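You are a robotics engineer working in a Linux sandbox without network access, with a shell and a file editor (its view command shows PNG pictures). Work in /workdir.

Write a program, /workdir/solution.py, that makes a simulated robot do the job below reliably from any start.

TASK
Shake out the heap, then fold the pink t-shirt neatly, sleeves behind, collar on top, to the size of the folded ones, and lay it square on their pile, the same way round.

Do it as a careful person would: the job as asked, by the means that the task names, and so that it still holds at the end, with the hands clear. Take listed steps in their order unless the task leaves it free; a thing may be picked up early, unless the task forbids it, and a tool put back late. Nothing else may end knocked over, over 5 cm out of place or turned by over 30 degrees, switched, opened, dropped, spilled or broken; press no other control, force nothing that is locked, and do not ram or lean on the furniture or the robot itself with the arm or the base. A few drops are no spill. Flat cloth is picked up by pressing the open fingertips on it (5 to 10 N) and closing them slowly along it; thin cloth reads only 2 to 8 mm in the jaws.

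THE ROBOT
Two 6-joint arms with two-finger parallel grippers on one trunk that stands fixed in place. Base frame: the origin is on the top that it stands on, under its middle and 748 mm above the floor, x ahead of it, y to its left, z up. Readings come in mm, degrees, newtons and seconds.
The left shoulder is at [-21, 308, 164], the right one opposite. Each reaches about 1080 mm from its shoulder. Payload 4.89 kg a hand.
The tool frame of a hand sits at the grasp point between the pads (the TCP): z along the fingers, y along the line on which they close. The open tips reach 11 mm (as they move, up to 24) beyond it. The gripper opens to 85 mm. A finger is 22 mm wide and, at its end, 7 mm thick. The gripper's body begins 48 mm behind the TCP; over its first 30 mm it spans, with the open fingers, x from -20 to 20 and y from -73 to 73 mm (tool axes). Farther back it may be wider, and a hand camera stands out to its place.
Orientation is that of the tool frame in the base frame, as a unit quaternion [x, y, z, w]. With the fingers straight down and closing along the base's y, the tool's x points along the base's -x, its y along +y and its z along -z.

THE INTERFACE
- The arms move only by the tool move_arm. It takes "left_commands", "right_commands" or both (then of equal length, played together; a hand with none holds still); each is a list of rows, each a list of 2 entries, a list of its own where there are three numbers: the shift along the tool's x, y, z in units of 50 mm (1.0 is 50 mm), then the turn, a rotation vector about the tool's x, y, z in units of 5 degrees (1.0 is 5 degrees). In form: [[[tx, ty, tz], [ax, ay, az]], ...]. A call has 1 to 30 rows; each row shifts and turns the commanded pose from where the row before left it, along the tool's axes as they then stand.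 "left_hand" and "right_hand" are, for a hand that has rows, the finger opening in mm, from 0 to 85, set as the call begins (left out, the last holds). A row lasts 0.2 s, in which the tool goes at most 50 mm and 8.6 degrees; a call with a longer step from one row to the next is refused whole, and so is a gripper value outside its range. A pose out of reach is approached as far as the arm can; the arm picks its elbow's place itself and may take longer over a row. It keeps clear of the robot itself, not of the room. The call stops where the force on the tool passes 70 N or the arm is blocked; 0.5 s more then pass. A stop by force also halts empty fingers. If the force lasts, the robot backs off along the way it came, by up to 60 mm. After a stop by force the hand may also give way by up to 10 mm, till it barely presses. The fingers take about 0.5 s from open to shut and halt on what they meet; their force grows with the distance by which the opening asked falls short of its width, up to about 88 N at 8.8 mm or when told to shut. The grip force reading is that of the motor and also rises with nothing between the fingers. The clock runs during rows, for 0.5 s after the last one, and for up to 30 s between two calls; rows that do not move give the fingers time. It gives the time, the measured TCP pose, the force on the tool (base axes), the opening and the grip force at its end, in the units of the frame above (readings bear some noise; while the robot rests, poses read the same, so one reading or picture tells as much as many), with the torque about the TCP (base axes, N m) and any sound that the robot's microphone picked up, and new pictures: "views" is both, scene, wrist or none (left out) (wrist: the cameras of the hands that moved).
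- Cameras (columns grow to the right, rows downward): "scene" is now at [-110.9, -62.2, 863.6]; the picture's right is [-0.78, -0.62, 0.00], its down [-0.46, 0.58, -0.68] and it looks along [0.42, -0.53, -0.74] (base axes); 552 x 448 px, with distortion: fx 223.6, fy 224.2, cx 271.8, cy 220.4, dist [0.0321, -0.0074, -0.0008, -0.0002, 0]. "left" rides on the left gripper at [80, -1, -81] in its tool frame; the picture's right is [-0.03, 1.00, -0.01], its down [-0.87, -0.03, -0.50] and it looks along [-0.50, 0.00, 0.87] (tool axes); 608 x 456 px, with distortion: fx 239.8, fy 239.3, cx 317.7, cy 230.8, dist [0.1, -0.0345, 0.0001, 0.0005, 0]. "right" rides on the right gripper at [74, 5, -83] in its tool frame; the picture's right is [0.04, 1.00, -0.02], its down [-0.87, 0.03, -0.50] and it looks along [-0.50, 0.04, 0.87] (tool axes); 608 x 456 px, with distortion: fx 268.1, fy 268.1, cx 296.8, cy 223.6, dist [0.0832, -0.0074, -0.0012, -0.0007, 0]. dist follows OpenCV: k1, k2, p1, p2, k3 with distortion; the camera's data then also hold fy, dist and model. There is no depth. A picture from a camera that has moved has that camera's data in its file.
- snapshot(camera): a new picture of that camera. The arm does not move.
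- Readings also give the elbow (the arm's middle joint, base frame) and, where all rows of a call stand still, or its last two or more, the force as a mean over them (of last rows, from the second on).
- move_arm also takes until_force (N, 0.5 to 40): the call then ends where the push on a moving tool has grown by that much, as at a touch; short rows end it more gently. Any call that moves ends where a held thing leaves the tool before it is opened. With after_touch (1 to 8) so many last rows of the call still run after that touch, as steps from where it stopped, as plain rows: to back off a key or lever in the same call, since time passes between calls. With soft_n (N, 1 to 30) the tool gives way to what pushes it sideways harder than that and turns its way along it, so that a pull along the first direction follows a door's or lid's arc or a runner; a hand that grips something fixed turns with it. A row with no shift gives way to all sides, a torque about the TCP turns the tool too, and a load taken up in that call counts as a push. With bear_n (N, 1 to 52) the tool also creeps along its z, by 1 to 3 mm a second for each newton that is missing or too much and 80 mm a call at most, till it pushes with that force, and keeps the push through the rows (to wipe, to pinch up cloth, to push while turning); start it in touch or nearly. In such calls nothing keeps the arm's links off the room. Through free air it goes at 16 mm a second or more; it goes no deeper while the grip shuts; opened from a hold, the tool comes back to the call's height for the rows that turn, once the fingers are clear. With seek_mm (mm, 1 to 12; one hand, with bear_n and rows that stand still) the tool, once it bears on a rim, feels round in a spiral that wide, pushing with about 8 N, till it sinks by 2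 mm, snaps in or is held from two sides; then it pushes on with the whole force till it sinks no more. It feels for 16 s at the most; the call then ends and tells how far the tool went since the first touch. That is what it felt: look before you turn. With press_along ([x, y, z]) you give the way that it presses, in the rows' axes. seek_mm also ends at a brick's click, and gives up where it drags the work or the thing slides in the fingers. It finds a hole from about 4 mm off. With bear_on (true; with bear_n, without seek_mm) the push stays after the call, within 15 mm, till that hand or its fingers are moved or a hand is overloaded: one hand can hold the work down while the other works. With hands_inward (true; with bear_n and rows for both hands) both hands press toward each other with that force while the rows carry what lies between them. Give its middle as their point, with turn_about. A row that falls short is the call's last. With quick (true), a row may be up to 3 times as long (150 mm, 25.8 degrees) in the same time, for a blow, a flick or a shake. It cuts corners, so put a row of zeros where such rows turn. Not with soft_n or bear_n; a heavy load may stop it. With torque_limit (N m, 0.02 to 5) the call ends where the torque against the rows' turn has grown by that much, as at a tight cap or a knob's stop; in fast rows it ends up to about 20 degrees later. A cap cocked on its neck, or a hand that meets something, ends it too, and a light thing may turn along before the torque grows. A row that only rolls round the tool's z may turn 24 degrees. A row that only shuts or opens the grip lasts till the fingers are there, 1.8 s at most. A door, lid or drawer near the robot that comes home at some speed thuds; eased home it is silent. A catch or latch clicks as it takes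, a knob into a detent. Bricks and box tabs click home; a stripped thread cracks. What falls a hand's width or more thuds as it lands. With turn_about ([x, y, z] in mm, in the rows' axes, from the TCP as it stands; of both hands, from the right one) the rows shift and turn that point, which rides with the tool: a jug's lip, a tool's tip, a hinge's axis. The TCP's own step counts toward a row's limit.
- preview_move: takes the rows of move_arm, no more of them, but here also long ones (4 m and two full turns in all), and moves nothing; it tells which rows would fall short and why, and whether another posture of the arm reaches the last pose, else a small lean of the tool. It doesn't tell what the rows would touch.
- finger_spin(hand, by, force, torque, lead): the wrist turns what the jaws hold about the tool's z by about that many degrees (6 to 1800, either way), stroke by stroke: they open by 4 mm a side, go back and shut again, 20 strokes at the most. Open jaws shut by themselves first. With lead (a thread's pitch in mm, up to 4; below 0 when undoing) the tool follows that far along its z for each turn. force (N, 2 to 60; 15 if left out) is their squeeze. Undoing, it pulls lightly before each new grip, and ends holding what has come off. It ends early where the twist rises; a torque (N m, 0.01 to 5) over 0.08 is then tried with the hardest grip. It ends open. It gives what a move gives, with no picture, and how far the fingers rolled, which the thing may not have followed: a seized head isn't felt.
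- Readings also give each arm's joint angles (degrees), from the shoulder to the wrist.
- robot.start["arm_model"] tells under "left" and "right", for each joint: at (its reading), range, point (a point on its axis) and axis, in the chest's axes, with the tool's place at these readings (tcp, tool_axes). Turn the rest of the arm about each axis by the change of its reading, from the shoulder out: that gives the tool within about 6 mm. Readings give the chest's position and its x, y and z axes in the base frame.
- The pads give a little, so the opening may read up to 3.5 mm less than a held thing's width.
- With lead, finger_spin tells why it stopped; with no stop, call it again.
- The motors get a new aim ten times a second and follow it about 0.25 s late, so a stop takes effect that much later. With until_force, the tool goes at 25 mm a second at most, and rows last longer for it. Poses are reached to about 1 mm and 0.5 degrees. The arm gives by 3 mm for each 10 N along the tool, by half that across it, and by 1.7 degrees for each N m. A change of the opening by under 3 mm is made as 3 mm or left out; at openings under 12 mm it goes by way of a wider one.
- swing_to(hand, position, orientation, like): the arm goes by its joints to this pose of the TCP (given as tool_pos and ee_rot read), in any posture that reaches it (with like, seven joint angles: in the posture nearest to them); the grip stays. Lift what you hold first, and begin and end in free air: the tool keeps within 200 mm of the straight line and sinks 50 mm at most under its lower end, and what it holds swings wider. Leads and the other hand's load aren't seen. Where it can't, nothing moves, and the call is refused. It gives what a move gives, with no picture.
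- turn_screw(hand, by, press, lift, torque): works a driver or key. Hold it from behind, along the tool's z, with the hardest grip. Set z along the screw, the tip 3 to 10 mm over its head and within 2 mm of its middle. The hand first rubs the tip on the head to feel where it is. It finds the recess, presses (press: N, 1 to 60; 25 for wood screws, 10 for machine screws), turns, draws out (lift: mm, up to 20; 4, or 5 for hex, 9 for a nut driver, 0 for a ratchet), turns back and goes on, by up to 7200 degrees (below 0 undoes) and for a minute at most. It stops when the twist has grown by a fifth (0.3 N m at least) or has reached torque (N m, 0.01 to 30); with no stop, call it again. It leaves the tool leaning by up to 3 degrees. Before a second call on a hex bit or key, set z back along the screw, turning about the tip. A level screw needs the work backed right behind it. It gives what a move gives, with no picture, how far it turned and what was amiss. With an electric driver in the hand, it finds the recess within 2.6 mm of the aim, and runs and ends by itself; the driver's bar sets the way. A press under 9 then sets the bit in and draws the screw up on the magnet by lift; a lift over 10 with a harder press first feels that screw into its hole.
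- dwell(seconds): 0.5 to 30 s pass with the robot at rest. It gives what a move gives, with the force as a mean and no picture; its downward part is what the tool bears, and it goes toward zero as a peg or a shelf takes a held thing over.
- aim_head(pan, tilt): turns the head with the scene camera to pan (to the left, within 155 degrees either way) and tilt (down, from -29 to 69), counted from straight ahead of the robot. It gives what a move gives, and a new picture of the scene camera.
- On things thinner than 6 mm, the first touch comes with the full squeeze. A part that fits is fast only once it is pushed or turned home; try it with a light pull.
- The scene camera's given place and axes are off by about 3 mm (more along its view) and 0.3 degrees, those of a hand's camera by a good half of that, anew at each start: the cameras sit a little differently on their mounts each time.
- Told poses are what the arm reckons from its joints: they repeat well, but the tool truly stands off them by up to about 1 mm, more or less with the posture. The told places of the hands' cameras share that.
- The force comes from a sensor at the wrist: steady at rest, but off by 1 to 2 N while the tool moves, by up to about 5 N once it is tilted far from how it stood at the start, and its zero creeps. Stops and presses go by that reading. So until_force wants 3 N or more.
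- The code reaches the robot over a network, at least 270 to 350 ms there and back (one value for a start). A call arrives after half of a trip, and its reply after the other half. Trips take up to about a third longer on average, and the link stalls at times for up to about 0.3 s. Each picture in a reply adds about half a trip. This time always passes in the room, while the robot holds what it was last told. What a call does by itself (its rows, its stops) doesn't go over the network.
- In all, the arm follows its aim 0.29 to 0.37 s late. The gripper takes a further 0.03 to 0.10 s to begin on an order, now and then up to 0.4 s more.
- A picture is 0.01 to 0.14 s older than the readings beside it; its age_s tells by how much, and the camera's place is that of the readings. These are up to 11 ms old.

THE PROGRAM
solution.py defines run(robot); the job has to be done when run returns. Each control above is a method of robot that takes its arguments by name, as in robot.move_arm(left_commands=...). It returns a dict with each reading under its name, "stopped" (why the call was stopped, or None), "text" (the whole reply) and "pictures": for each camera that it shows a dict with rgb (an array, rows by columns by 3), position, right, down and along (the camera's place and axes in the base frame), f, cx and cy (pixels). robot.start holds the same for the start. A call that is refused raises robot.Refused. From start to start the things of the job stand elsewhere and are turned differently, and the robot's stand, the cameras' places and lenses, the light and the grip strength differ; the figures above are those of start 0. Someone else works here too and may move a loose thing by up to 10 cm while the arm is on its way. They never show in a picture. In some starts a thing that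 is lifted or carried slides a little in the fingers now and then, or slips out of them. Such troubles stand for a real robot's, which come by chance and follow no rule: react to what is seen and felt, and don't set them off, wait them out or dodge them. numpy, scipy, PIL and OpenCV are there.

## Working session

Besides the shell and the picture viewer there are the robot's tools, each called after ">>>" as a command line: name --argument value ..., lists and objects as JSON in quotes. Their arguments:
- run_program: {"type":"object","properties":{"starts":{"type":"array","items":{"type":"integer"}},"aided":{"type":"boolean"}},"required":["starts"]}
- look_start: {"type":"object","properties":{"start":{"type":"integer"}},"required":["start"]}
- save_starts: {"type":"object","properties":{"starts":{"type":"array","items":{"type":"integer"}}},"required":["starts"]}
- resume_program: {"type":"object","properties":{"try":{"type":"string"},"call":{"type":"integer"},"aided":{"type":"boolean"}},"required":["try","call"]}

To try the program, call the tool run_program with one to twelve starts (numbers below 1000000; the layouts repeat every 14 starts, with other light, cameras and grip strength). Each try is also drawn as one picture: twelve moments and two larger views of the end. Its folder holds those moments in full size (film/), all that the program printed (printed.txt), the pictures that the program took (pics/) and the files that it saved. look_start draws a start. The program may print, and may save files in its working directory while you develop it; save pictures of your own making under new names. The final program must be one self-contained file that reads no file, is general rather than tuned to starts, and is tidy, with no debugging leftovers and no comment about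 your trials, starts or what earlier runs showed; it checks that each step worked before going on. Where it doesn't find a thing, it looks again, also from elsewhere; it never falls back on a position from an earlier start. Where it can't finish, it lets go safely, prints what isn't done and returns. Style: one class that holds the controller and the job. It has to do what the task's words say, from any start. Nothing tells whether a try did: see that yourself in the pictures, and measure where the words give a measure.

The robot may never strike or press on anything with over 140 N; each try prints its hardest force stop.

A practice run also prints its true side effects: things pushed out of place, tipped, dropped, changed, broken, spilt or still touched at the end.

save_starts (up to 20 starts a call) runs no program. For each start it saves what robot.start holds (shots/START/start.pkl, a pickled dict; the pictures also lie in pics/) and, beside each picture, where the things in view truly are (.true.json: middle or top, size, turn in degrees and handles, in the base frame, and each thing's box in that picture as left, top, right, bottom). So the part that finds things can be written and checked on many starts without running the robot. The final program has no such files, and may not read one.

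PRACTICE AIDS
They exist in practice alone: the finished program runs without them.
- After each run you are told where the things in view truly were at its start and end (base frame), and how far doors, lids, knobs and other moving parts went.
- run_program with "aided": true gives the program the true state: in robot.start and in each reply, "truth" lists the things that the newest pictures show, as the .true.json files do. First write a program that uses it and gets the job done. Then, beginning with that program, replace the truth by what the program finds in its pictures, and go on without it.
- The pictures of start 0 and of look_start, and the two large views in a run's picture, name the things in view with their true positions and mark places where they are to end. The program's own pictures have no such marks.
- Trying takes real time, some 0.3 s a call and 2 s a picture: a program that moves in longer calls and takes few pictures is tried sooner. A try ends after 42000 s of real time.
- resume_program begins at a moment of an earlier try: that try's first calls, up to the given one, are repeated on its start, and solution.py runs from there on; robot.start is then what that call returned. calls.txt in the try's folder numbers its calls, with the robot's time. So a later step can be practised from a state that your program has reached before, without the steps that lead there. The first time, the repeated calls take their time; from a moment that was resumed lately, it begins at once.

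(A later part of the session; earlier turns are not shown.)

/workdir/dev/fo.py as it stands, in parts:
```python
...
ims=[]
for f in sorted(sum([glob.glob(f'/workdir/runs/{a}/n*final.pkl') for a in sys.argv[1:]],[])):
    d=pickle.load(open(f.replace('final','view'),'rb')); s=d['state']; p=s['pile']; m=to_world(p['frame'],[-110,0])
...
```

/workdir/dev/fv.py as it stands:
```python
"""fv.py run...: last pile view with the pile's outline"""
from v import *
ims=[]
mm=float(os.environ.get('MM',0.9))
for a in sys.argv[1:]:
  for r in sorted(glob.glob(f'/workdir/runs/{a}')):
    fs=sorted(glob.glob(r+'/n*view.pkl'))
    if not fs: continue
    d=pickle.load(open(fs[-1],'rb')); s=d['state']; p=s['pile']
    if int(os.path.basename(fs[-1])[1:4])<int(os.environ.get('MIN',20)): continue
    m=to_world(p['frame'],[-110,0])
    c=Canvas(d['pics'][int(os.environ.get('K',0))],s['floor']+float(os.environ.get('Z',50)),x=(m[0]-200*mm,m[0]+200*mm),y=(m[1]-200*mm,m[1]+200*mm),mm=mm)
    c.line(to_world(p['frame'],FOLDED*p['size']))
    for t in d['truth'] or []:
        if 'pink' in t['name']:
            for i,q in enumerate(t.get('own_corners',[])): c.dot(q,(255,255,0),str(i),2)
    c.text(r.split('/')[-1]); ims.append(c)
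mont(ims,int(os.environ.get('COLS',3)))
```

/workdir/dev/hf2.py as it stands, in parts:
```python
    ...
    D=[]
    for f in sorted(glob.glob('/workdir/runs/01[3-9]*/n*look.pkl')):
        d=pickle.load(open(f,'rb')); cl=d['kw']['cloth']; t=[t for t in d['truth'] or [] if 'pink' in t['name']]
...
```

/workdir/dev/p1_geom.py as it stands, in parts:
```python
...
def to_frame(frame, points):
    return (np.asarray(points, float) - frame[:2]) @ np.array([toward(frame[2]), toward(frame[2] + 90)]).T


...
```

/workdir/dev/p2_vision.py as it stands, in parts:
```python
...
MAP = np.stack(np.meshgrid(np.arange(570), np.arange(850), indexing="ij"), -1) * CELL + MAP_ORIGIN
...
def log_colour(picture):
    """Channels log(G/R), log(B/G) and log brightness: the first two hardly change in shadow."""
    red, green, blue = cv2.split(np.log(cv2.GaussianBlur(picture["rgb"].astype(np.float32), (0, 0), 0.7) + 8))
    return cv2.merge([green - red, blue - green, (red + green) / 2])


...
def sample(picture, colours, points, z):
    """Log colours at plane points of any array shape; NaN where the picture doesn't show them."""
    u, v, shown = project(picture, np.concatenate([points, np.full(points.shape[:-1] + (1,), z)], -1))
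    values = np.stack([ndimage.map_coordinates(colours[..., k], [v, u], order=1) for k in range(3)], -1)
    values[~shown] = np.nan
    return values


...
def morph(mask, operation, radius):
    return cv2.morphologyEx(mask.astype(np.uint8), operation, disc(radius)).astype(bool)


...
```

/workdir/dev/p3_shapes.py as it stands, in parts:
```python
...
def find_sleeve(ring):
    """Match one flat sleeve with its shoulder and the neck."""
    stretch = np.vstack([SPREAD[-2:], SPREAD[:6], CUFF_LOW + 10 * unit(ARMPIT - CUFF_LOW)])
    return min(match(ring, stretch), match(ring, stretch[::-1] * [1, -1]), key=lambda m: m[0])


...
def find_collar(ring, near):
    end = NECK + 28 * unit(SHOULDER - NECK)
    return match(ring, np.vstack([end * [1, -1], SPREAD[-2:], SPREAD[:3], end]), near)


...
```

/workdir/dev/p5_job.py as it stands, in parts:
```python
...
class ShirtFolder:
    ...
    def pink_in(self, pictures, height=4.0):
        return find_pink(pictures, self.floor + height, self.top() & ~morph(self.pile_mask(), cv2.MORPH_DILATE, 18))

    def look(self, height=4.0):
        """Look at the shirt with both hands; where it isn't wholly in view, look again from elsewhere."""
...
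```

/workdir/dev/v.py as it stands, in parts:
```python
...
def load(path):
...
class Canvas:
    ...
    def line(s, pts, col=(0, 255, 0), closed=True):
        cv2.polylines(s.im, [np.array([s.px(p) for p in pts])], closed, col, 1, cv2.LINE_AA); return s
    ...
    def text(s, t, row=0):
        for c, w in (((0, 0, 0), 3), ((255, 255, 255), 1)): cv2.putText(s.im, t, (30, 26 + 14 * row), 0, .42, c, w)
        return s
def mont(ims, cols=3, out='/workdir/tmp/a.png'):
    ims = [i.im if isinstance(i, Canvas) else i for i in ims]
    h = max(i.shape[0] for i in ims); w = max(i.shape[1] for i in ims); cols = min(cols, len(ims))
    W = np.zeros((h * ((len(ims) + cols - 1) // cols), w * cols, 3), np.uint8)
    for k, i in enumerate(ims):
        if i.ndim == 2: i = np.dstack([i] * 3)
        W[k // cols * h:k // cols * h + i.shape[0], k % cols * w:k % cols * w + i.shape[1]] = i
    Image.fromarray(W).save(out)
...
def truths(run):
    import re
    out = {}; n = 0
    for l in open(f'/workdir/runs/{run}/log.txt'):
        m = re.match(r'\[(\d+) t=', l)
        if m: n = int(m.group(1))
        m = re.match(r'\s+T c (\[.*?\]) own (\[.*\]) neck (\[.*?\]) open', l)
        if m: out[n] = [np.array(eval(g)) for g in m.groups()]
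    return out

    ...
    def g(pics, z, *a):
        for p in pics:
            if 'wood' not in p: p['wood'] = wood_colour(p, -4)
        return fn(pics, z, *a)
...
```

>>> run_program --starts '[121,122,126,127,128,129,130,131,133,134,137,138]'

```text
start 121: the program ran to its end; ended at 357 s after 97 calls; force stops 0; side effects: none; picture: runs/025_start121/film.png
truly, at the start (base frame, mm): pink t-shirt middle [326.0, -348.0, 22.0], its own corners (two of the hem, then the upper outer ends) [[357.0, -421.0, -8.0], [325.0, -355.0, -8.0], [402.0, -268.0, -9.0], [272.0, -426.0, -9.0]], the middle of its top edge [318.0, -261.0, -5.0], 21% lying open
truly, at the end (base frame, mm): pink t-shirt middle [120.0, 208.0, 45.0], its own corners (two of the hem, then the upper outer ends) [[208.0, 245.0, 47.0], [218.0, 203.0, 40.0], [140.0, 260.0, 46.0], [111.0, 209.0, 35.0]], the middle of its top edge [217.0, 198.0, 47.0], 24% lying open; folded yellow t-shirt middle [113.0, 210.0, 20.0]; folded purple t-shirt middle [120.0, 205.0, 0.0]

start 122: the program ran to its end; ended at 341 s after 92 calls; force stops 0; side effects: none; picture: runs/025_start122/film.png
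truly, at the start (base frame, mm): pink t-shirt middle [310.0, -321.0, 30.0], its own corners (two of the hem, then the upper outer ends) [[309.0, -400.0, 0.0], [306.0, -328.0, 0.0], [413.0, -279.0, 0.0], [230.0, -370.0, 0.0]], the middle of its top edge [339.0, -239.0, 4.0], 20% lying open
truly, at the end (base frame, mm): pink t-shirt middle [100.0, 166.0, 51.0], its own corners (two of the hem, then the upper outer ends) [[194.0, 208.0, 52.0], [196.0, 172.0, 56.0], [104.0, 161.0, 54.0], [74.0, 157.0, 43.0]], the middle of its top edge [200.0, 177.0, 53.0], 26% lying open; folded yellow t-shirt middle [102.0, 169.0, 28.0]; folded purple t-shirt middle [109.0, 164.0, 8.0]
truly, parts that move: dressing up chest lid turns from 0 (shut) to 88 (open) degrees: 15.6 at the start, 15.6 to 15.6 on the way, 15.6 at the end

start 126: the program ran to its end; ended at 286 s after 77 calls; force stops 0; side effects: none; picture: runs/025_start126/film.png
truly, at the start (base frame, mm): pink t-shirt middle [313.0, -429.0, 23.0], its own corners (two of the hem, then the upper outer ends) [[319.0, -508.0, -7.0], [309.0, -435.0, -7.0], [410.0, -377.0, -7.0], [237.0, -485.0, -7.0]], the middle of its top edge [334.0, -344.0, -3.0], 20% lying open
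truly, at the end (base frame, mm): pink t-shirt middle [103.0, 185.0, 45.0], its own corners (two of the hem, then the upper outer ends) [[211.0, 201.0, 42.0], [198.0, 143.0, 46.0], [120.0, 225.0, 52.0], [92.0, 188.0, 38.0]], the middle of its top edge [188.0, 148.0, 50.0], 26% lying open; folded yellow t-shirt middle [102.0, 186.0, 21.0]; folded purple t-shirt middle [107.0, 179.0, 1.0]

start 127: the program ran to its end; ended at 316 s after 89 calls; force stops 0; side effects: none; picture: runs/025_start127/film.png
truly, at the start (base frame, mm): pink t-shirt middle [371.0, -324.0, 28.0], its own corners (two of the hem, then the upper outer ends) [[369.0, -403.0, -2.0], [366.0, -330.0, -2.0], [473.0, -282.0, -3.0], [289.0, -372.0, -3.0]], the middle of its top edge [400.0, -242.0, 1.0], 21% lying open
truly, at the end (base frame, mm): pink t-shirt middle [86.0, 222.0, 50.0], its own corners (two of the hem, then the upper outer ends) [[184.0, 250.0, 51.0], [180.0, 215.0, 56.0], [91.0, 240.0, 52.0], [57.0, 237.0, 43.0]], the middle of its top edge [186.0, 225.0, 58.0], 25% lying open; folded yellow t-shirt middle [96.0, 221.0, 25.0]; folded purple t-shirt middle [102.0, 216.0, 6.0]

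start 128: the program ran to its end; ended at 369 s after 98 calls; force stops 0; side effects: none; picture: runs/025_start128/film.png
truly, at the start (base frame, mm): pink t-shirt middle [406.0, -269.0, 28.0], its own corners (two of the hem, then the upper outer ends) [[429.0, -345.0, -2.0], [404.0, -276.0, -2.0], [491.0, -198.0, -3.0], [344.0, -340.0, -3.0]], the middle of its top edge [409.0, -182.0, 1.0], 21% lying open
truly, at the end (base frame, mm): pink t-shirt middle [132.0, 202.0, 49.0], its own corners (two of the hem, then the upper outer ends) [[187.0, 288.0, 53.0], [212.0, 253.0, 51.0], [121.0, 234.0, 55.0], [123.0, 206.0, 41.0]], the middle of its top edge [221.0, 255.0, 50.0], 25% lying open; folded yellow t-shirt middle [135.0, 198.0, 25.0]; folded purple t-shirt middle [143.0, 198.0, 6.0]

start 129: the program ran to its end; ended at 315 s after 91 calls; force stops 0; side effects: none; picture: runs/025_start129/film.png
truly, at the start (base frame, mm): pink t-shirt middle [396.0, -392.0, 25.0], its own corners (two of the hem, then the upper outer ends) [[393.0, -472.0, -5.0], [391.0, -399.0, -5.0], [498.0, -352.0, -6.0], [314.0, -440.0, -6.0]], the middle of its top edge [426.0, -311.0, -2.0], 20% lying open; folded yellow t-shirt middle [183.0, 161.0, 23.0]; folded purple t-shirt middle [186.0, 153.0, 3.0]
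truly, at the end (base frame, mm): pink t-shirt middle [173.0, 168.0, 45.0], its own corners (two of the hem, then the upper outer ends) [[283.0, 153.0, 50.0], [250.0, 90.0, 49.0], [220.0, 209.0, 46.0], [166.0, 163.0, 41.0]], the middle of its top edge [257.0, 113.0, 44.0], 25% lying open; folded yellow t-shirt middle [184.0, 161.0, 22.0]; folded purple t-shirt middle [186.0, 153.0, 3.0]

start 130: the program ran to its end; ended at 315 s after 86 calls; force stops 0; side effects: none; picture: runs/025_start130/film.png
truly, at the start (base frame, mm): pink t-shirt middle [305.0, -340.0, 32.0], its own corners (two of the hem, then the upper outer ends) [[322.0, -417.0, 1.0], [302.0, -347.0, 1.0], [394.0, -274.0, 1.0], [238.0, -407.0, 1.0]], the middle of its top edge [313.0, -253.0, 5.0], 21% lying open
truly, at the end (base frame, mm): pink t-shirt middle [107.0, 217.0, 54.0], its own corners (two of the hem, then the upper outer ends) [[204.0, 235.0, 49.0], [199.0, 185.0, 58.0], [122.0, 246.0, 58.0], [101.0, 236.0, 44.0]], the middle of its top edge [206.0, 187.0, 59.0], 25% lying open; folded yellow t-shirt middle [101.0, 213.0, 29.0]; folded purple t-shirt middle [106.0, 207.0, 10.0]

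start 131: the program ran to its end; ended at 1096 s after 295 calls; force stops 0; side effects: none; picture: runs/025_start131/film.png
truly, at the start (base frame, mm): pink t-shirt middle [375.0, -337.0, 30.0], its own corners (two of the hem, then the upper outer ends) [[378.0, -416.0, -1.0], [372.0, -344.0, -1.0], [475.0, -290.0, -1.0], [297.0, -390.0, -1.0]], the middle of its top edge [400.0, -254.0, 3.0], 21% lying open
truly, at the end (base frame, mm): pink t-shirt middle [391.0, -15.0, 2.0], its own corners (two of the hem, then the upper outer ends) [[318.0, 254.0, 10.0], [587.0, 124.0, -1.0], [563.0, -205.0, -1.0], [186.0, -48.0, 1.0]], the middle of its top edge [338.0, -184.0, 0.0], 90% lying open; folded yellow t-shirt middle [126.0, 185.0, 28.0]; folded purple t-shirt middle [135.0, 184.0, 8.0]
Not done (the shirt would not lie flat). The pink t-shirt is not: shaken out, folded on one side, folded on the other, folded in half, laid on the pile, patted smooth, found to lie square on the pile.

start 133: the program ran to its end; ended at 400 s after 111 calls; force stops 0; side effects: none; picture: runs/025_start133/film.png
truly, at the start (base frame, mm): pink t-shirt middle [423.0, -299.0, 26.0], its own corners (two of the hem, then the upper outer ends) [[422.0, -379.0, -5.0], [419.0, -306.0, -5.0], [524.0, -256.0, -5.0], [343.0, -349.0, -5.0]], the middle of its top edge [450.0, -217.0, -1.0], 21% lying open
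truly, at the end (base frame, mm): pink t-shirt middle [94.0, 213.0, 48.0], its own corners (two of the hem, then the upper outer ends) [[189.0, 244.0, 49.0], [194.0, 202.0, 42.0], [91.0, 218.0, 51.0], [78.0, 229.0, 39.0]], the middle of its top edge [198.0, 218.0, 43.0], 25% lying open; folded yellow t-shirt middle [101.0, 212.0, 23.0]; folded purple t-shirt middle [107.0, 207.0, 3.0]

start 134: the program ran to its end; ended at 413 s after 109 calls; force stops 0; side effects: none; picture: runs/025_start134/film.png
truly, at the start (base frame, mm): pink t-shirt middle [303.0, -522.0, 27.0], its own corners (two of the hem, then the upper outer ends) [[319.0, -599.0, -4.0], [301.0, -529.0, -4.0], [394.0, -459.0, -4.0], [235.0, -587.0, -4.0]], the middle of its top edge [314.0, -435.0, 0.0], 20% lying open; folded yellow t-shirt middle [171.0, 92.0, 25.0]; folded purple t-shirt middle [177.0, 98.0, 5.0]
truly, at the end (base frame, mm): pink t-shirt middle [168.0, 74.0, 48.0], its own corners (two of the hem, then the upper outer ends) [[149.0, 191.0, 42.0], [190.0, 181.0, 46.0], [174.0, 14.0, 41.0], [141.0, 69.0, 40.0]], the middle of its top edge [191.0, 181.0, 50.0], 25% lying open; folded yellow t-shirt middle [171.0, 92.0, 24.0]; folded purple t-shirt middle [177.0, 98.0, 4.0]

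start 137: the program ran to its end; ended at 384 s after 105 calls; force stops 0; side effects: none; picture: runs/025_start137/film.png
truly, at the start (base frame, mm): pink t-shirt middle [305.0, -324.0, 28.0], its own corners (two of the hem, then the upper outer ends) [[330.0, -399.0, -2.0], [303.0, -331.0, -2.0], [387.0, -250.0, -2.0], [245.0, -397.0, -2.0]], the middle of its top edge [305.0, -237.0, 2.0], 21% lying open
truly, at the end (base frame, mm): pink t-shirt middle [7.0, 185.0, 51.0], its own corners (two of the hem, then the upper outer ends) [[109.0, 222.0, 49.0], [99.0, 174.0, 50.0], [-3.0, 147.0, 45.0], [-4.0, 198.0, 41.0]], the middle of its top edge [111.0, 182.0, 40.0], 25% lying open; folded yellow t-shirt middle [10.0, 183.0, 26.0]; folded purple t-shirt middle [17.0, 178.0, 6.0]

start 138: the program ran to its end; ended at 359 s after 95 calls; force stops 0; side effects: none; picture: runs/025_start138/film.png
truly, at the start (base frame, mm): pink t-shirt middle [273.0, -410.0, 22.0], its own corners (two of the hem, then the upper outer ends) [[268.0, -489.0, -8.0], [269.0, -417.0, -8.0], [377.0, -373.0, -8.0], [190.0, -455.0, -8.0]], the middle of its top edge [306.0, -330.0, -4.0], 21% lying open
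truly, at the end (base frame, mm): pink t-shirt middle [28.0, 183.0, 42.0], its own corners (two of the hem, then the upper outer ends) [[124.0, 186.0, 38.0], [105.0, 142.0, 38.0], [44.0, 211.0, 44.0], [30.0, 185.0, 35.0]], the middle of its top edge [131.0, 155.0, 33.0], 26% lying open; folded yellow t-shirt middle [44.0, 178.0, 20.0]; folded purple t-shirt middle [49.0, 172.0, 0.0]
```

```bash
cd /workdir/dev; python3 sm.py '025_*'; COLS=4 python3 fv.py '025_*'; python3 t7.py '025*'
```

```text
025_start121 15:3.1 S3.0 23:3.1,2.4 F5/9 34:2.4,2.4 F8/12 45:2.4,2.4 F-1/4 55:2.4,3.1 63:2.4,2.4 strip420 71:4.1,4.1 packet207 84:10.3,10.1 [final {'off': [[19, -3], [10, -6]], 'fault': ''}]
025_start122 14:2.7 S2.6 21:2.1,2.1 F11/31 31:1.5,1.5 F7/6 41:1.5,2.1 F-2/11 51:2.4,2.1 59:2.1,2.4 strip420 66:2.4,2.7 packet210 79:7.5,6.9 [final {'off': [[8, -7], [7, -1]], 'fault': ''}]
025_start126 16:4.0 S3.1 24:2.5,1.5 F-2/6 35:2.1,2.9 43:2.5,4.4 strip420 51:3.2,3.6 packet205 64:8.0,8.0 [final {'off': [[12, -3], [4, -1]], 'fault': ''}]
025_start127 15:2.0 S2.3 23:2.0,2.0 F4/18 34:1.7,2.3 F-1/2 45:2.0,2.3 54:2.0,2.3 strip423 62:3.6,3.6 packet211 76:7.6,6.9 [final {'off': [[0, -2], [-4, 2]], 'fault': ''}]
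025_start128 14:3.6 S2.6 22:2.2,1.4 F4/26 33:2.5,2.2 F-1/22 44:1.4,2.2 F-2/9 55:2.2,1.4 63:1.4,2.2 strip422 70:2.9,4.7 packet211 plan401 85:8.3,6.8 [final {'off': [[8, 5], [9, 3]], 'fault': ''}]
025_start129 19:1.9 S3.0 28:2.8,1.9 F13/13 39:1.9,1.9 F6/8 49:1.9,2.5 57:2.5,2.5 strip420 64:3.1,3.7 packet207 78:7.1,8.1 [final {'off': [[-7, 0], [-5, -3]], 'fault': ''}]
025_start130 14:4.7 S2.5 22:2.8,1.9 F-1/22 33:2.5,1.9 F3/15 43:2.5,2.8 51:2.5,2.8 strip419 58:4.0,7.8 packet203 73:9.3,9.3 [final {'off': [[12, 1], [10, 6]], 'fault': ''}]
025_start131 14:2.3 S3.1 22:1.7,2.0 S4.8 34:2.0 S12.3 [MOVED {}] S12.2 47:4.0 S7.4 57:2.3 S9.1 66:3.6,4.3 S10.5 [hem {}] 77:2.6,2.0 F41/89 88:1.7,2.0 TAUT S5.6 98:4.3,3.6 S11.7 [hem {}] 109:3.3,2.0 F44/88 119:2.0,2.6 S4.3 129:2.0,2.0 S2.8 140:2.3,2.0 S3.0 151:2.3,2.0 162:2.6 S9.9 172:2.6 S4.2 181:2.0,2.6 S3.2 192:2.3,2.6 S4.3 203:1.7,2.0 Sinf 214:4.0,3.6 S4.8 225:3.3,3.6 S6.5 237:2.3 S9.1 247:2.6 S8.0 255:4.0,3.6 S3.7 266:2.3,1.3 S3.1 277:2.3,2.0 F11/32 289:2.0,2.3
025_start133 16:4.0 S3.0 24:2.0,2.0 F13/36 35:1.6,2.0 F16/37 46:2.0,2.0 F10/13 57:2.4,2.4 F-2/12 68:2.4,3.2 76:2.4,2.4 strip422 84:3.6,4.4 packet213 98:8.4,8.8 [final {'off': [[2, 1], [3, -4]], 'fault': ''}]
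025_start134 15:3.1 S2.6 22:1.9,1.9 F16/37 33:1.9,1.9 F9/21 44:1.9,1.9 F20/30 55:1.9,1.6 F2/15 66:2.5,2.8 74:2.5,2.5 strip416 83:3.7,3.1 packet204 96:7.8,7.1 [final {'off': [[1, 0], [-6, 3]], 'fault': ''}]
025_start137 14:3.6 S2.7 22:2.1,2.1 F30/15 33:2.1,2.1 F14/5 43:2.1,2.3 F10/6 53:2.3,1.7 F-3/32 64:2.3,3.1 71:2.1,4.0 strip421 79:5.2,6.1 packet210 plan495 92:8.0,8.8 [final {'off': [[1, 5], [9, -4]], 'fault': ''}]
025_start138 15:4.2 S1.9 23:2.3,2.3 F23/46 34:3.0,1.9 F23/22 44:2.3,2.3 F-2/4 54:2.3,4.6 62:2.3,2.3 strip416 69:7.6,4.2 packet211 82:7.6,4.6 [final {'off': [[0, -2], [-2, -4]], 'fault': ''}]
025_start121 len 207 hem 203 turn 1 in from hem [27, 20] [(10.3, 18), (10.1, 19)] [8.4, 8.4] 
025_start122 len 210 hem 208 turn 0 in from hem [27, 25] [(7.5, 37), (6.9, 28)] [7.2, 6.3] 
025_start126 len 205 hem 196 turn 3 in from hem [24, 14] [(8.0, 53), (8.0, 49)] [7.6, 7.2] 
025_start127 len 211 hem 199 turn 2 in from hem [16, 17] [(7.6, 54), (6.9, 41)] [6.3, 6.3] 
025_start128 len 211 hem 204 turn 2 in from hem [28, 18] [(8.3, 58), (6.8, 43)] [7.6, 6.5] 
025_start129 len 207 hem 202 turn 0 in from hem [23, 22] [(7.1, 49), (8.1, 46)] [7.1, 6.8] 
025_start130 len 203 hem 201 turn 0 in from hem [24, 26] [(9.3, 28), (9.3, 29)] [8.1, 7.8] 
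025_start133 len 213 hem 204 turn 2 in from hem [25, 21] [(8.4, 30), (8.8, 36)] [6.8, 7.6] 
025_start134 len 204 hem 195 turn -3 in from hem [17, 19] [(7.8, 48), (7.1, 39)] [7.1, 6.8] 
025_start137 len 210 hem 202 turn 0 in from hem [20, 20] [(8.0, 28), (8.8, 16)] [8.0, 7.6] 
025_start138 len 211 hem 196 turn 1 in from hem [24, 14] [(7.6, 22), (4.6, 34)] [6.8, 4.2] 
```

View /workdir/tmp/a.png

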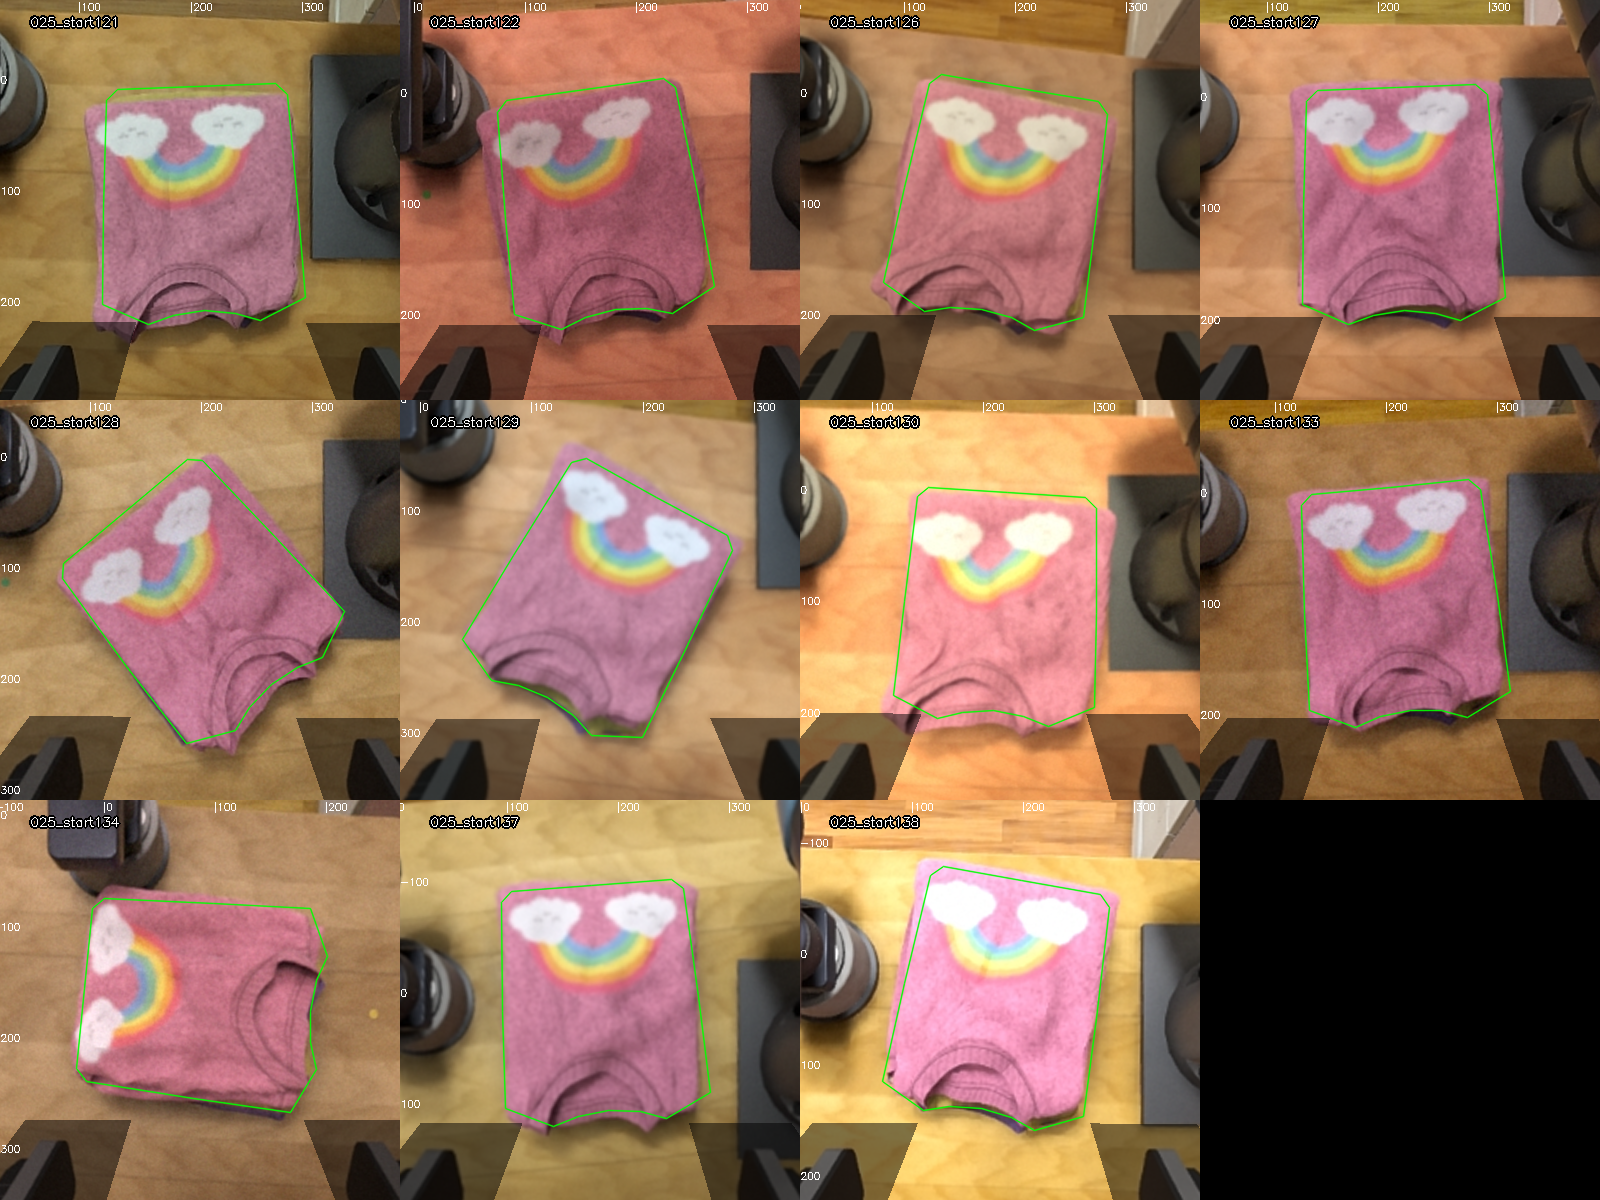

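```bash
cd /workdir/dev; MM=2.8 COLS=6 python3 lk.py 025_start131
```

```text
(no output)
```

View /workdir/tmp/a.png

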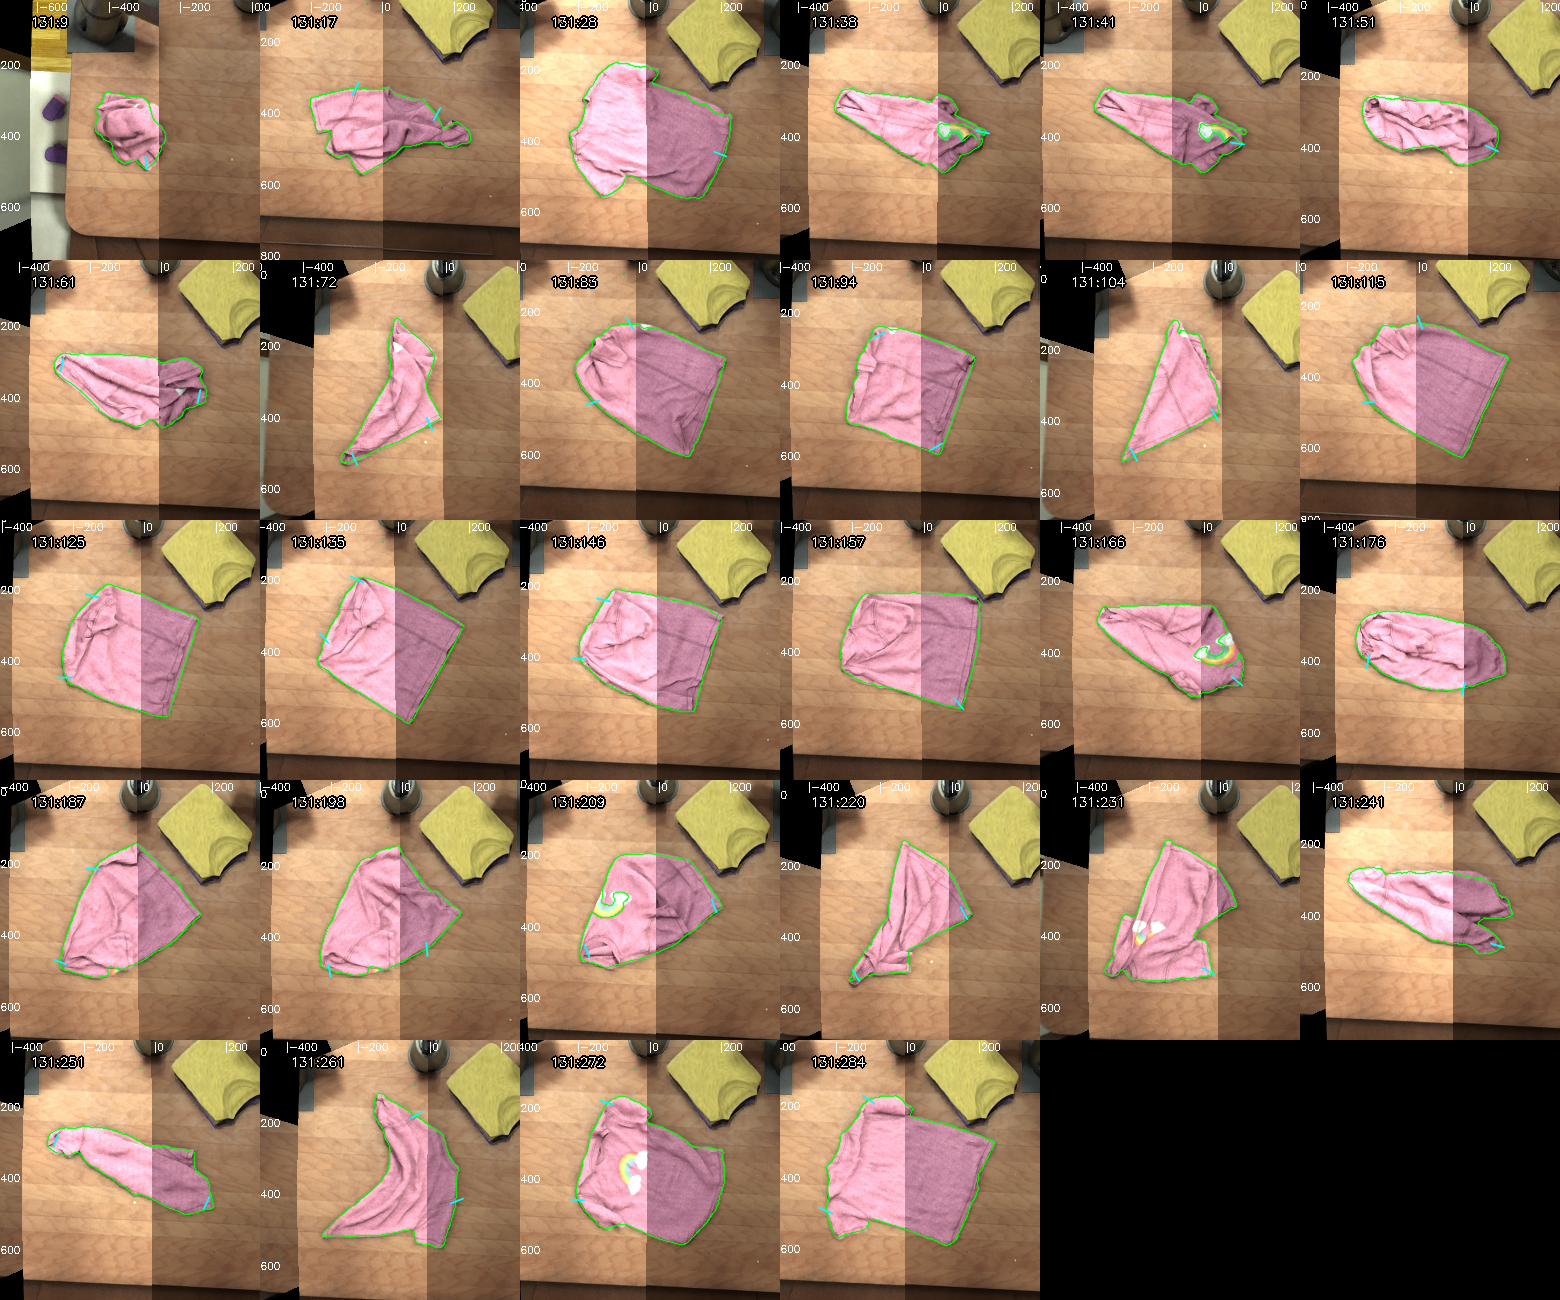

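```bash
cd /workdir/dev; cat > t9.py <<'E'
from v import *
import re
rows=[]
for r in sorted(sum([glob.glob(f'/workdir/runs/{a}') for a in sys.argv[1:]],[])):
    if not os.path.exists(r+'/log.txt'): continue
    ks={int(k) for k in re.findall(r'NOTE (\d+) (?:flat|sleeve)',open(r+'/log.txt').read())}
    for f in sorted(glob.glob(r+'/n*look.pkl')):
        n=int(os.path.basename(f)[1:4])
        if n not in ks: continue
        d=pickle.load(open(f,'rb')); s=d['state']; cl=d['kw']['cloth']
        if s.get('collar') is None or not cl: continue
        ring=cl['outline']; lo=to_frame(s['collar'],ring); mc,fc=find_collar(ring,s['collar']); ms,fs=find_sleeve(ring)
        t=[t for t in d['truth'] or [] if 'pink' in t['name']]
        rows.append((round(cl['area']/1000),r[14:].replace('start','')+f':{n}',round(np.ptp(lo[:,0])),round(lo[:,0].max()),round(min(mc,99),1),round(ms,1),int(cl['print']>600),to_frame(s['collar'],t[0]['neck'][:2]).round().astype(int).tolist() if t else ''))
rows.sort()
print(len(rows))
for x in rows:
    if x[0]<112 or x[2]<395 or x[6]: print(*x)
E
python3 t9.py '01[5-9]*' '021*' '025*'
```

```text
296
21 017_46:100 203 -297 99 31.1 0 [-479, 32]
21 017_46:102 202 -298 99 31.3 0 [-479, 32]
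22 017_46:97 225 -304 99 28.5 0 [-479, 32]
23 017_39:266 215 36 2.7 22.7 0 [25, 2]
23 019_60:85 228 -333 99 23.6 0 [-509, 57]
24 017_39:174 211 17 2.4 25.3 0 [7, 2]
24 017_39:77 206 25 2.1 23.6 0 [9, 6]
29 017_47:82 193 -21 99 19.0 0 [-157, -17]
38 019_72:158 219 19 3.7 19.9 1 [17, 5]
44 019_72:42 371 -38 99 10.1 0 [-163, -14]
49 019_60:298 421 6 99 10.7 0 [-26, 30]
54 017_39:87 297 21 1.6 5.2 0 [10, 5]
67 017_44:42 404 11 9.9 7.7 0 [-82, -98]
79 019_73:62 437 -4 2.2 10.3 0 [-18, 12]
80 025_131:209 336 -35 99 6.6 0 
82 016_22:28 404 22 3.0 9.0 0 [-21, 25]
84 017_39:184 432 11 1.5 8.6 0 [-2, -20]
85 025_131:198 335 -20 2.8 4.3 0 
86 016_22:39 381 -46 99 7.2 0 [-91, 59]
86 025_131:94 309 -31 5.6 7.7 0 
87 019_66:52 342 -94 99 14.2 0 [-326, 48]
89 025_131:187 333 -28 3.2 6.6 0 
90 017_39:276 441 34 2.0 9.7 0 [21, 5]
95 019_73:106 436 14 1.3 6.8 0 [5, 2]
95 025_131:146 368 -1 3.0 7.6 0 
96 019_73:78 436 18 2.6 8.1 0 [7, 12]
97 025_131:125 349 5 4.3 8.7 0 
98 019_73:89 437 15 1.9 7.9 0 [4, -1]
98 025_131:135 351 -22 2.8 9.6 0 
99 017_44:86 410 -2 2.8 9.4 1 [-88, 15]
99 017_44:88 410 -2 2.7 9.3 1 [-88, 15]
99 017_44:90 410 -3 2.6 9.4 1 [-88, 15]
99 017_44:92 410 -2 2.7 9.4 1 [-88, 15]
99 017_44:94 410 -3 2.7 9.3 1 [-88, 15]
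100 019_62:146 406 -23 2.6 7.8 0 [-28, -105]
100 021_116:28 389 -1 0.9 11.5 0 
100 025_131:83 396 -41 99 8.5 0 
101 017_39:98 433 4 2.4 6.2 0 [-13, 0]
102 017_45:50 349 -62 99 10.7 0 [-163, -24]
102 019_72:168 412 10 3.9 8.5 0 [6, -52]
103 019_73:116 429 29 5.6 9.6 0 [16, 38]
104 025_131:115 407 -36 99 6.4 0 
105 019_67:40 416 2 3.0 7.9 0 [-8, 39]
106 019_62:124 431 -8 3.1 9.4 0 [-14, 50]
107 018_55:166 443 -66 99 2.5 0 
107 021_115:52 391 -4 6.9 7.7 0 
108 019_62:80 457 18 1.7 8.3 0 [-3, -11]
109 019_72:189 432 9 5.6 8.0 0 [-5, -54]
109 021_116:39 372 -54 99 6.7 0 
110 017_45:40 365 -22 5.1 7.9 0 [-60, 42]
110 019_62:135 377 -49 99 10.3 0 [-103, -43]
111 017_45:30 424 4 3.3 9.7 0 [-15, -6]
111 018_51:43 437 6 2.7 4.5 0 
115 019_62:50 363 -53 99 10.5 0 [-153, 17]
115 025_131:272 402 -27 3.1 6.1 1 
117 018_59:70 382 -50 99 9.2 0 
117 021_115:41 379 -40 99 10.1 0 
119 018_49:52 361 -52 99 10.8 0 
119 025_131:28 426 -9 4.8 9.2 1 
120 018_49:41 368 -52 99 9.5 0 
120 018_51:75 384 -44 99 8.2 0 
120 019_62:40 366 -48 99 9.9 0 [-123, 32]
121 019_62:30 385 -31 3.8 8.3 0 [-81, 9]
122 018_49:30 381 -29 3.6 10.6 0 
123 018_57:53 387 -50 99 10.4 0 
126 018_57:42 380 -58 99 9.6 0 
127 018_54:157 434 12 1.1 6.7 1 
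127 019_66:81 435 -5 1.9 7.1 1 [-17, -19]
128 017_36:50 371 -73 99 8.7 0 [-108, -6]
130 017_45:60 434 -8 4.5 7.6 1 [-17, 6]
131 019_60:251 432 -8 1.8 9.5 1 [-19, -12]
135 017_47:115 437 5 2.0 8.7 1 [-3, 10]
135 017_47:117 437 5 2.0 8.7 1 [-3, 10]
135 017_47:119 437 5 2.2 8.7 1 [-3, 10]
140 021_112:145 430 4 1.0 2.4 1 
```

```bash
cd /workdir/dev; cat > t10.py <<'E'
from v import *
import re
rows=[]; ex={}
for r in sorted(sum([glob.glob(f'/workdir/runs/{a}') for a in sys.argv[1:]],[])):
    if not os.path.exists(r+'/log.txt'): continue
    ks={int(k) for k in re.findall(r'NOTE (\d+) (?:flat|sleeve)',open(r+'/log.txt').read())}
    for f in sorted(glob.glob(r+'/n*look.pkl')):
        n=int(os.path.basename(f)[1:4])
        d=pickle.load(open(f,'rb')); s=d['state']; cl=d['kw']['cloth']
        if not cl or (n not in ks and cl['print']<600): continue
        inner=morph(cl['mask'],cv2.MORPH_ERODE,6); g=[]
        for k,p in enumerate(d['pics']):
            v=sample(p,log_colour(p),MAP[inner],s['floor']+4)
            if np.isfinite(v[:,0]).sum()<100: continue
            g.append([int(4*(v[:,0]>t).sum()) for t in (0,0.05)])
            if cl['area']>1e5 and cl['print']<3000:
                w=p.get('wood',np.zeros(3)); m=np.nanmedian(v,0); key=(r[14:],k)
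                ex[key]=min(ex.get(key,(9,)),(round(float(m[1]-m[0]),2),round(float(np.nanpercentile(v[:,1]-v[:,0],5)),2),(m*100).round().tolist(),(w*100).round().tolist()))
        rows.append((round(cl['print']),r[14:].replace('start','')+f':{n}',np.max(g,0).tolist(),round(cl['area']/1000)))
rows.sort()
print('no print, max new',np.max([x[2] for x in rows if x[0]==0],0))
for x in rows:
    if 0<x[0]<4500: print(*x)
print('full print: min new',sorted([(x[2],x[1]) for x in rows if x[0]>=4500])[:8])
for k,v in sorted(ex.items(),key=lambda x:x[1])[:8]: print(k,v)
E
python3 t10.py '01[5-9]*' '021*' '025*'
```

```text
no print, max new [0 0]
132 017_45:111 [0, 0] 64
132 017_45:20 [0, 0] 62
132 019_60:104 [0, 0] 67
132 025_131:51 [0, 0] 49
216 025_131:146 [0, 0] 95
272 025_131:104 [0, 0] 52
312 018_49:19 [0, 0] 64
360 018_54:19 [0, 0] 62
376 017_46:212 [0, 0] 65
400 025_131:61 [120, 4] 61
424 017_45:164 [0, 0] 79
444 021_115:19 [0, 0] 64
484 025_131:72 [56, 0] 48
500 017_45:154 [0, 0] 50
520 017_46:137 [0, 0] 87
540 025_131:166 [0, 0] 63
588 016_29:18 [0, 0] 62
620 017_39:18 [0, 0] 63
624 019_68:19 [0, 0] 64
636 025_131:41 [60, 0] 51
688 025_131:38 [124, 44] 51
700 019_60:230 [0, 0] 57
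712 016_33:19 [0, 0] 62
812 025_137:17 [0, 0] 62
868 021_112:105 [72, 0] 56
1000 025_134:90 [0, 0] 27
1028 016_21:20 [0, 0] 64
1052 025_134:86 [0, 0] 27
1060 016_22:18 [0, 0] 54
1112 019_60:124 [0, 0] 73
1464 025_133:19 [100, 28] 65
1480 017_45:60 [0, 0] 130
1636 017_45:132 [0, 0] 56
1692 019_60:162 [0, 0] 74
1812 017_46:147 [0, 0] 56
1988 021_112:114 [156, 0] 66
4064 019_66:71 [128, 0] 102
full print: min new [([0, 0], '017_45:122'), ([0, 0], '017_45:144'), ([0, 0], '019_60:182'), ([0, 0], '025_131:241'), ([0, 0], '025_131:28'), ([464, 268], '019_60:240'), ([484, 420], '017_37:100'), ([560, 452], '017_46:116')]
('017_start45', 1) (0.27, 0.19, [-20.0, 7.0, 547.0], [-25.0, -43.0, 544.0])
('025_start138', 0) (0.29, 0.2, [-26.0, 3.0, 544.0], [-7.0, -68.0, 553.0])
('025_start131', 1) (0.37, 0.28, [-27.0, 10.0, 543.0], [-25.0, -28.0, 529.0])
('021_start119', 0) (0.38, 0.36, [-44.0, -6.0, 519.0], [-34.0, -37.0, 515.0])
('018_start54', 0) (0.4, 0.33, [-42.0, -1.0, 521.0], [-23.0, -71.0, 509.0])
('019_start64', 1) (0.41, 0.37, [-43.0, -2.0, 505.0], [-19.0, -76.0, 495.0])
('021_start120', 0) (0.41, 0.38, [-41.0, 0.0, 508.0], [-26.0, -40.0, 508.0])
('021_start120', 1) (0.41, 0.39, [-42.0, -1.0, 498.0], [-30.0, -37.0, 491.0])
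```

```bash
cd /workdir/dev; cat > t11.py <<'E'
from v import *
ims=[]
for a in sys.argv[1:]:
    r,n=a.split(':'); f=glob.glob(f'/workdir/runs/{r.replace("_","_start")}/n{int(n):03d}_look.pkl')[0]
    d=pickle.load(open(f,'rb')); j=ShirtFolder.__new__(ShirtFolder); j.__dict__.update(d['state']); m=d['kw']['cloth']['middle']
    both=j.pink_in(d['pics'])
    for q in d['pics']:
        cl=j.pink_in([q]); c=Canvas(q,j.floor+4,x=(m[0]-330,m[0]+330),y=(m[1]-330,m[1]+330),mm=2.5,grid=200)
        if cl: c.line(cl['outline'])
        c.text(a+f" {cl['print'] if cl else None} / {both['print']}"); ims.append(c)
mont(ims,6)
E
ls ../runs/025_start138/*look.pkl | xargs -n1 basename | tr '\n' ' '; python3 t11.py 017_45:60 017_45:122 017_45:144 019_60:182 025_131:241 025_131:28 025_138:29 025_138:50 025_134:86
```

```text
n010_look.pkl n018_look.pkl n029_look.pkl n040_look.pkl n050_look.pkl n057_look.pkl n065_look.pkl n072_look.pkl n076_look.pkl 
```

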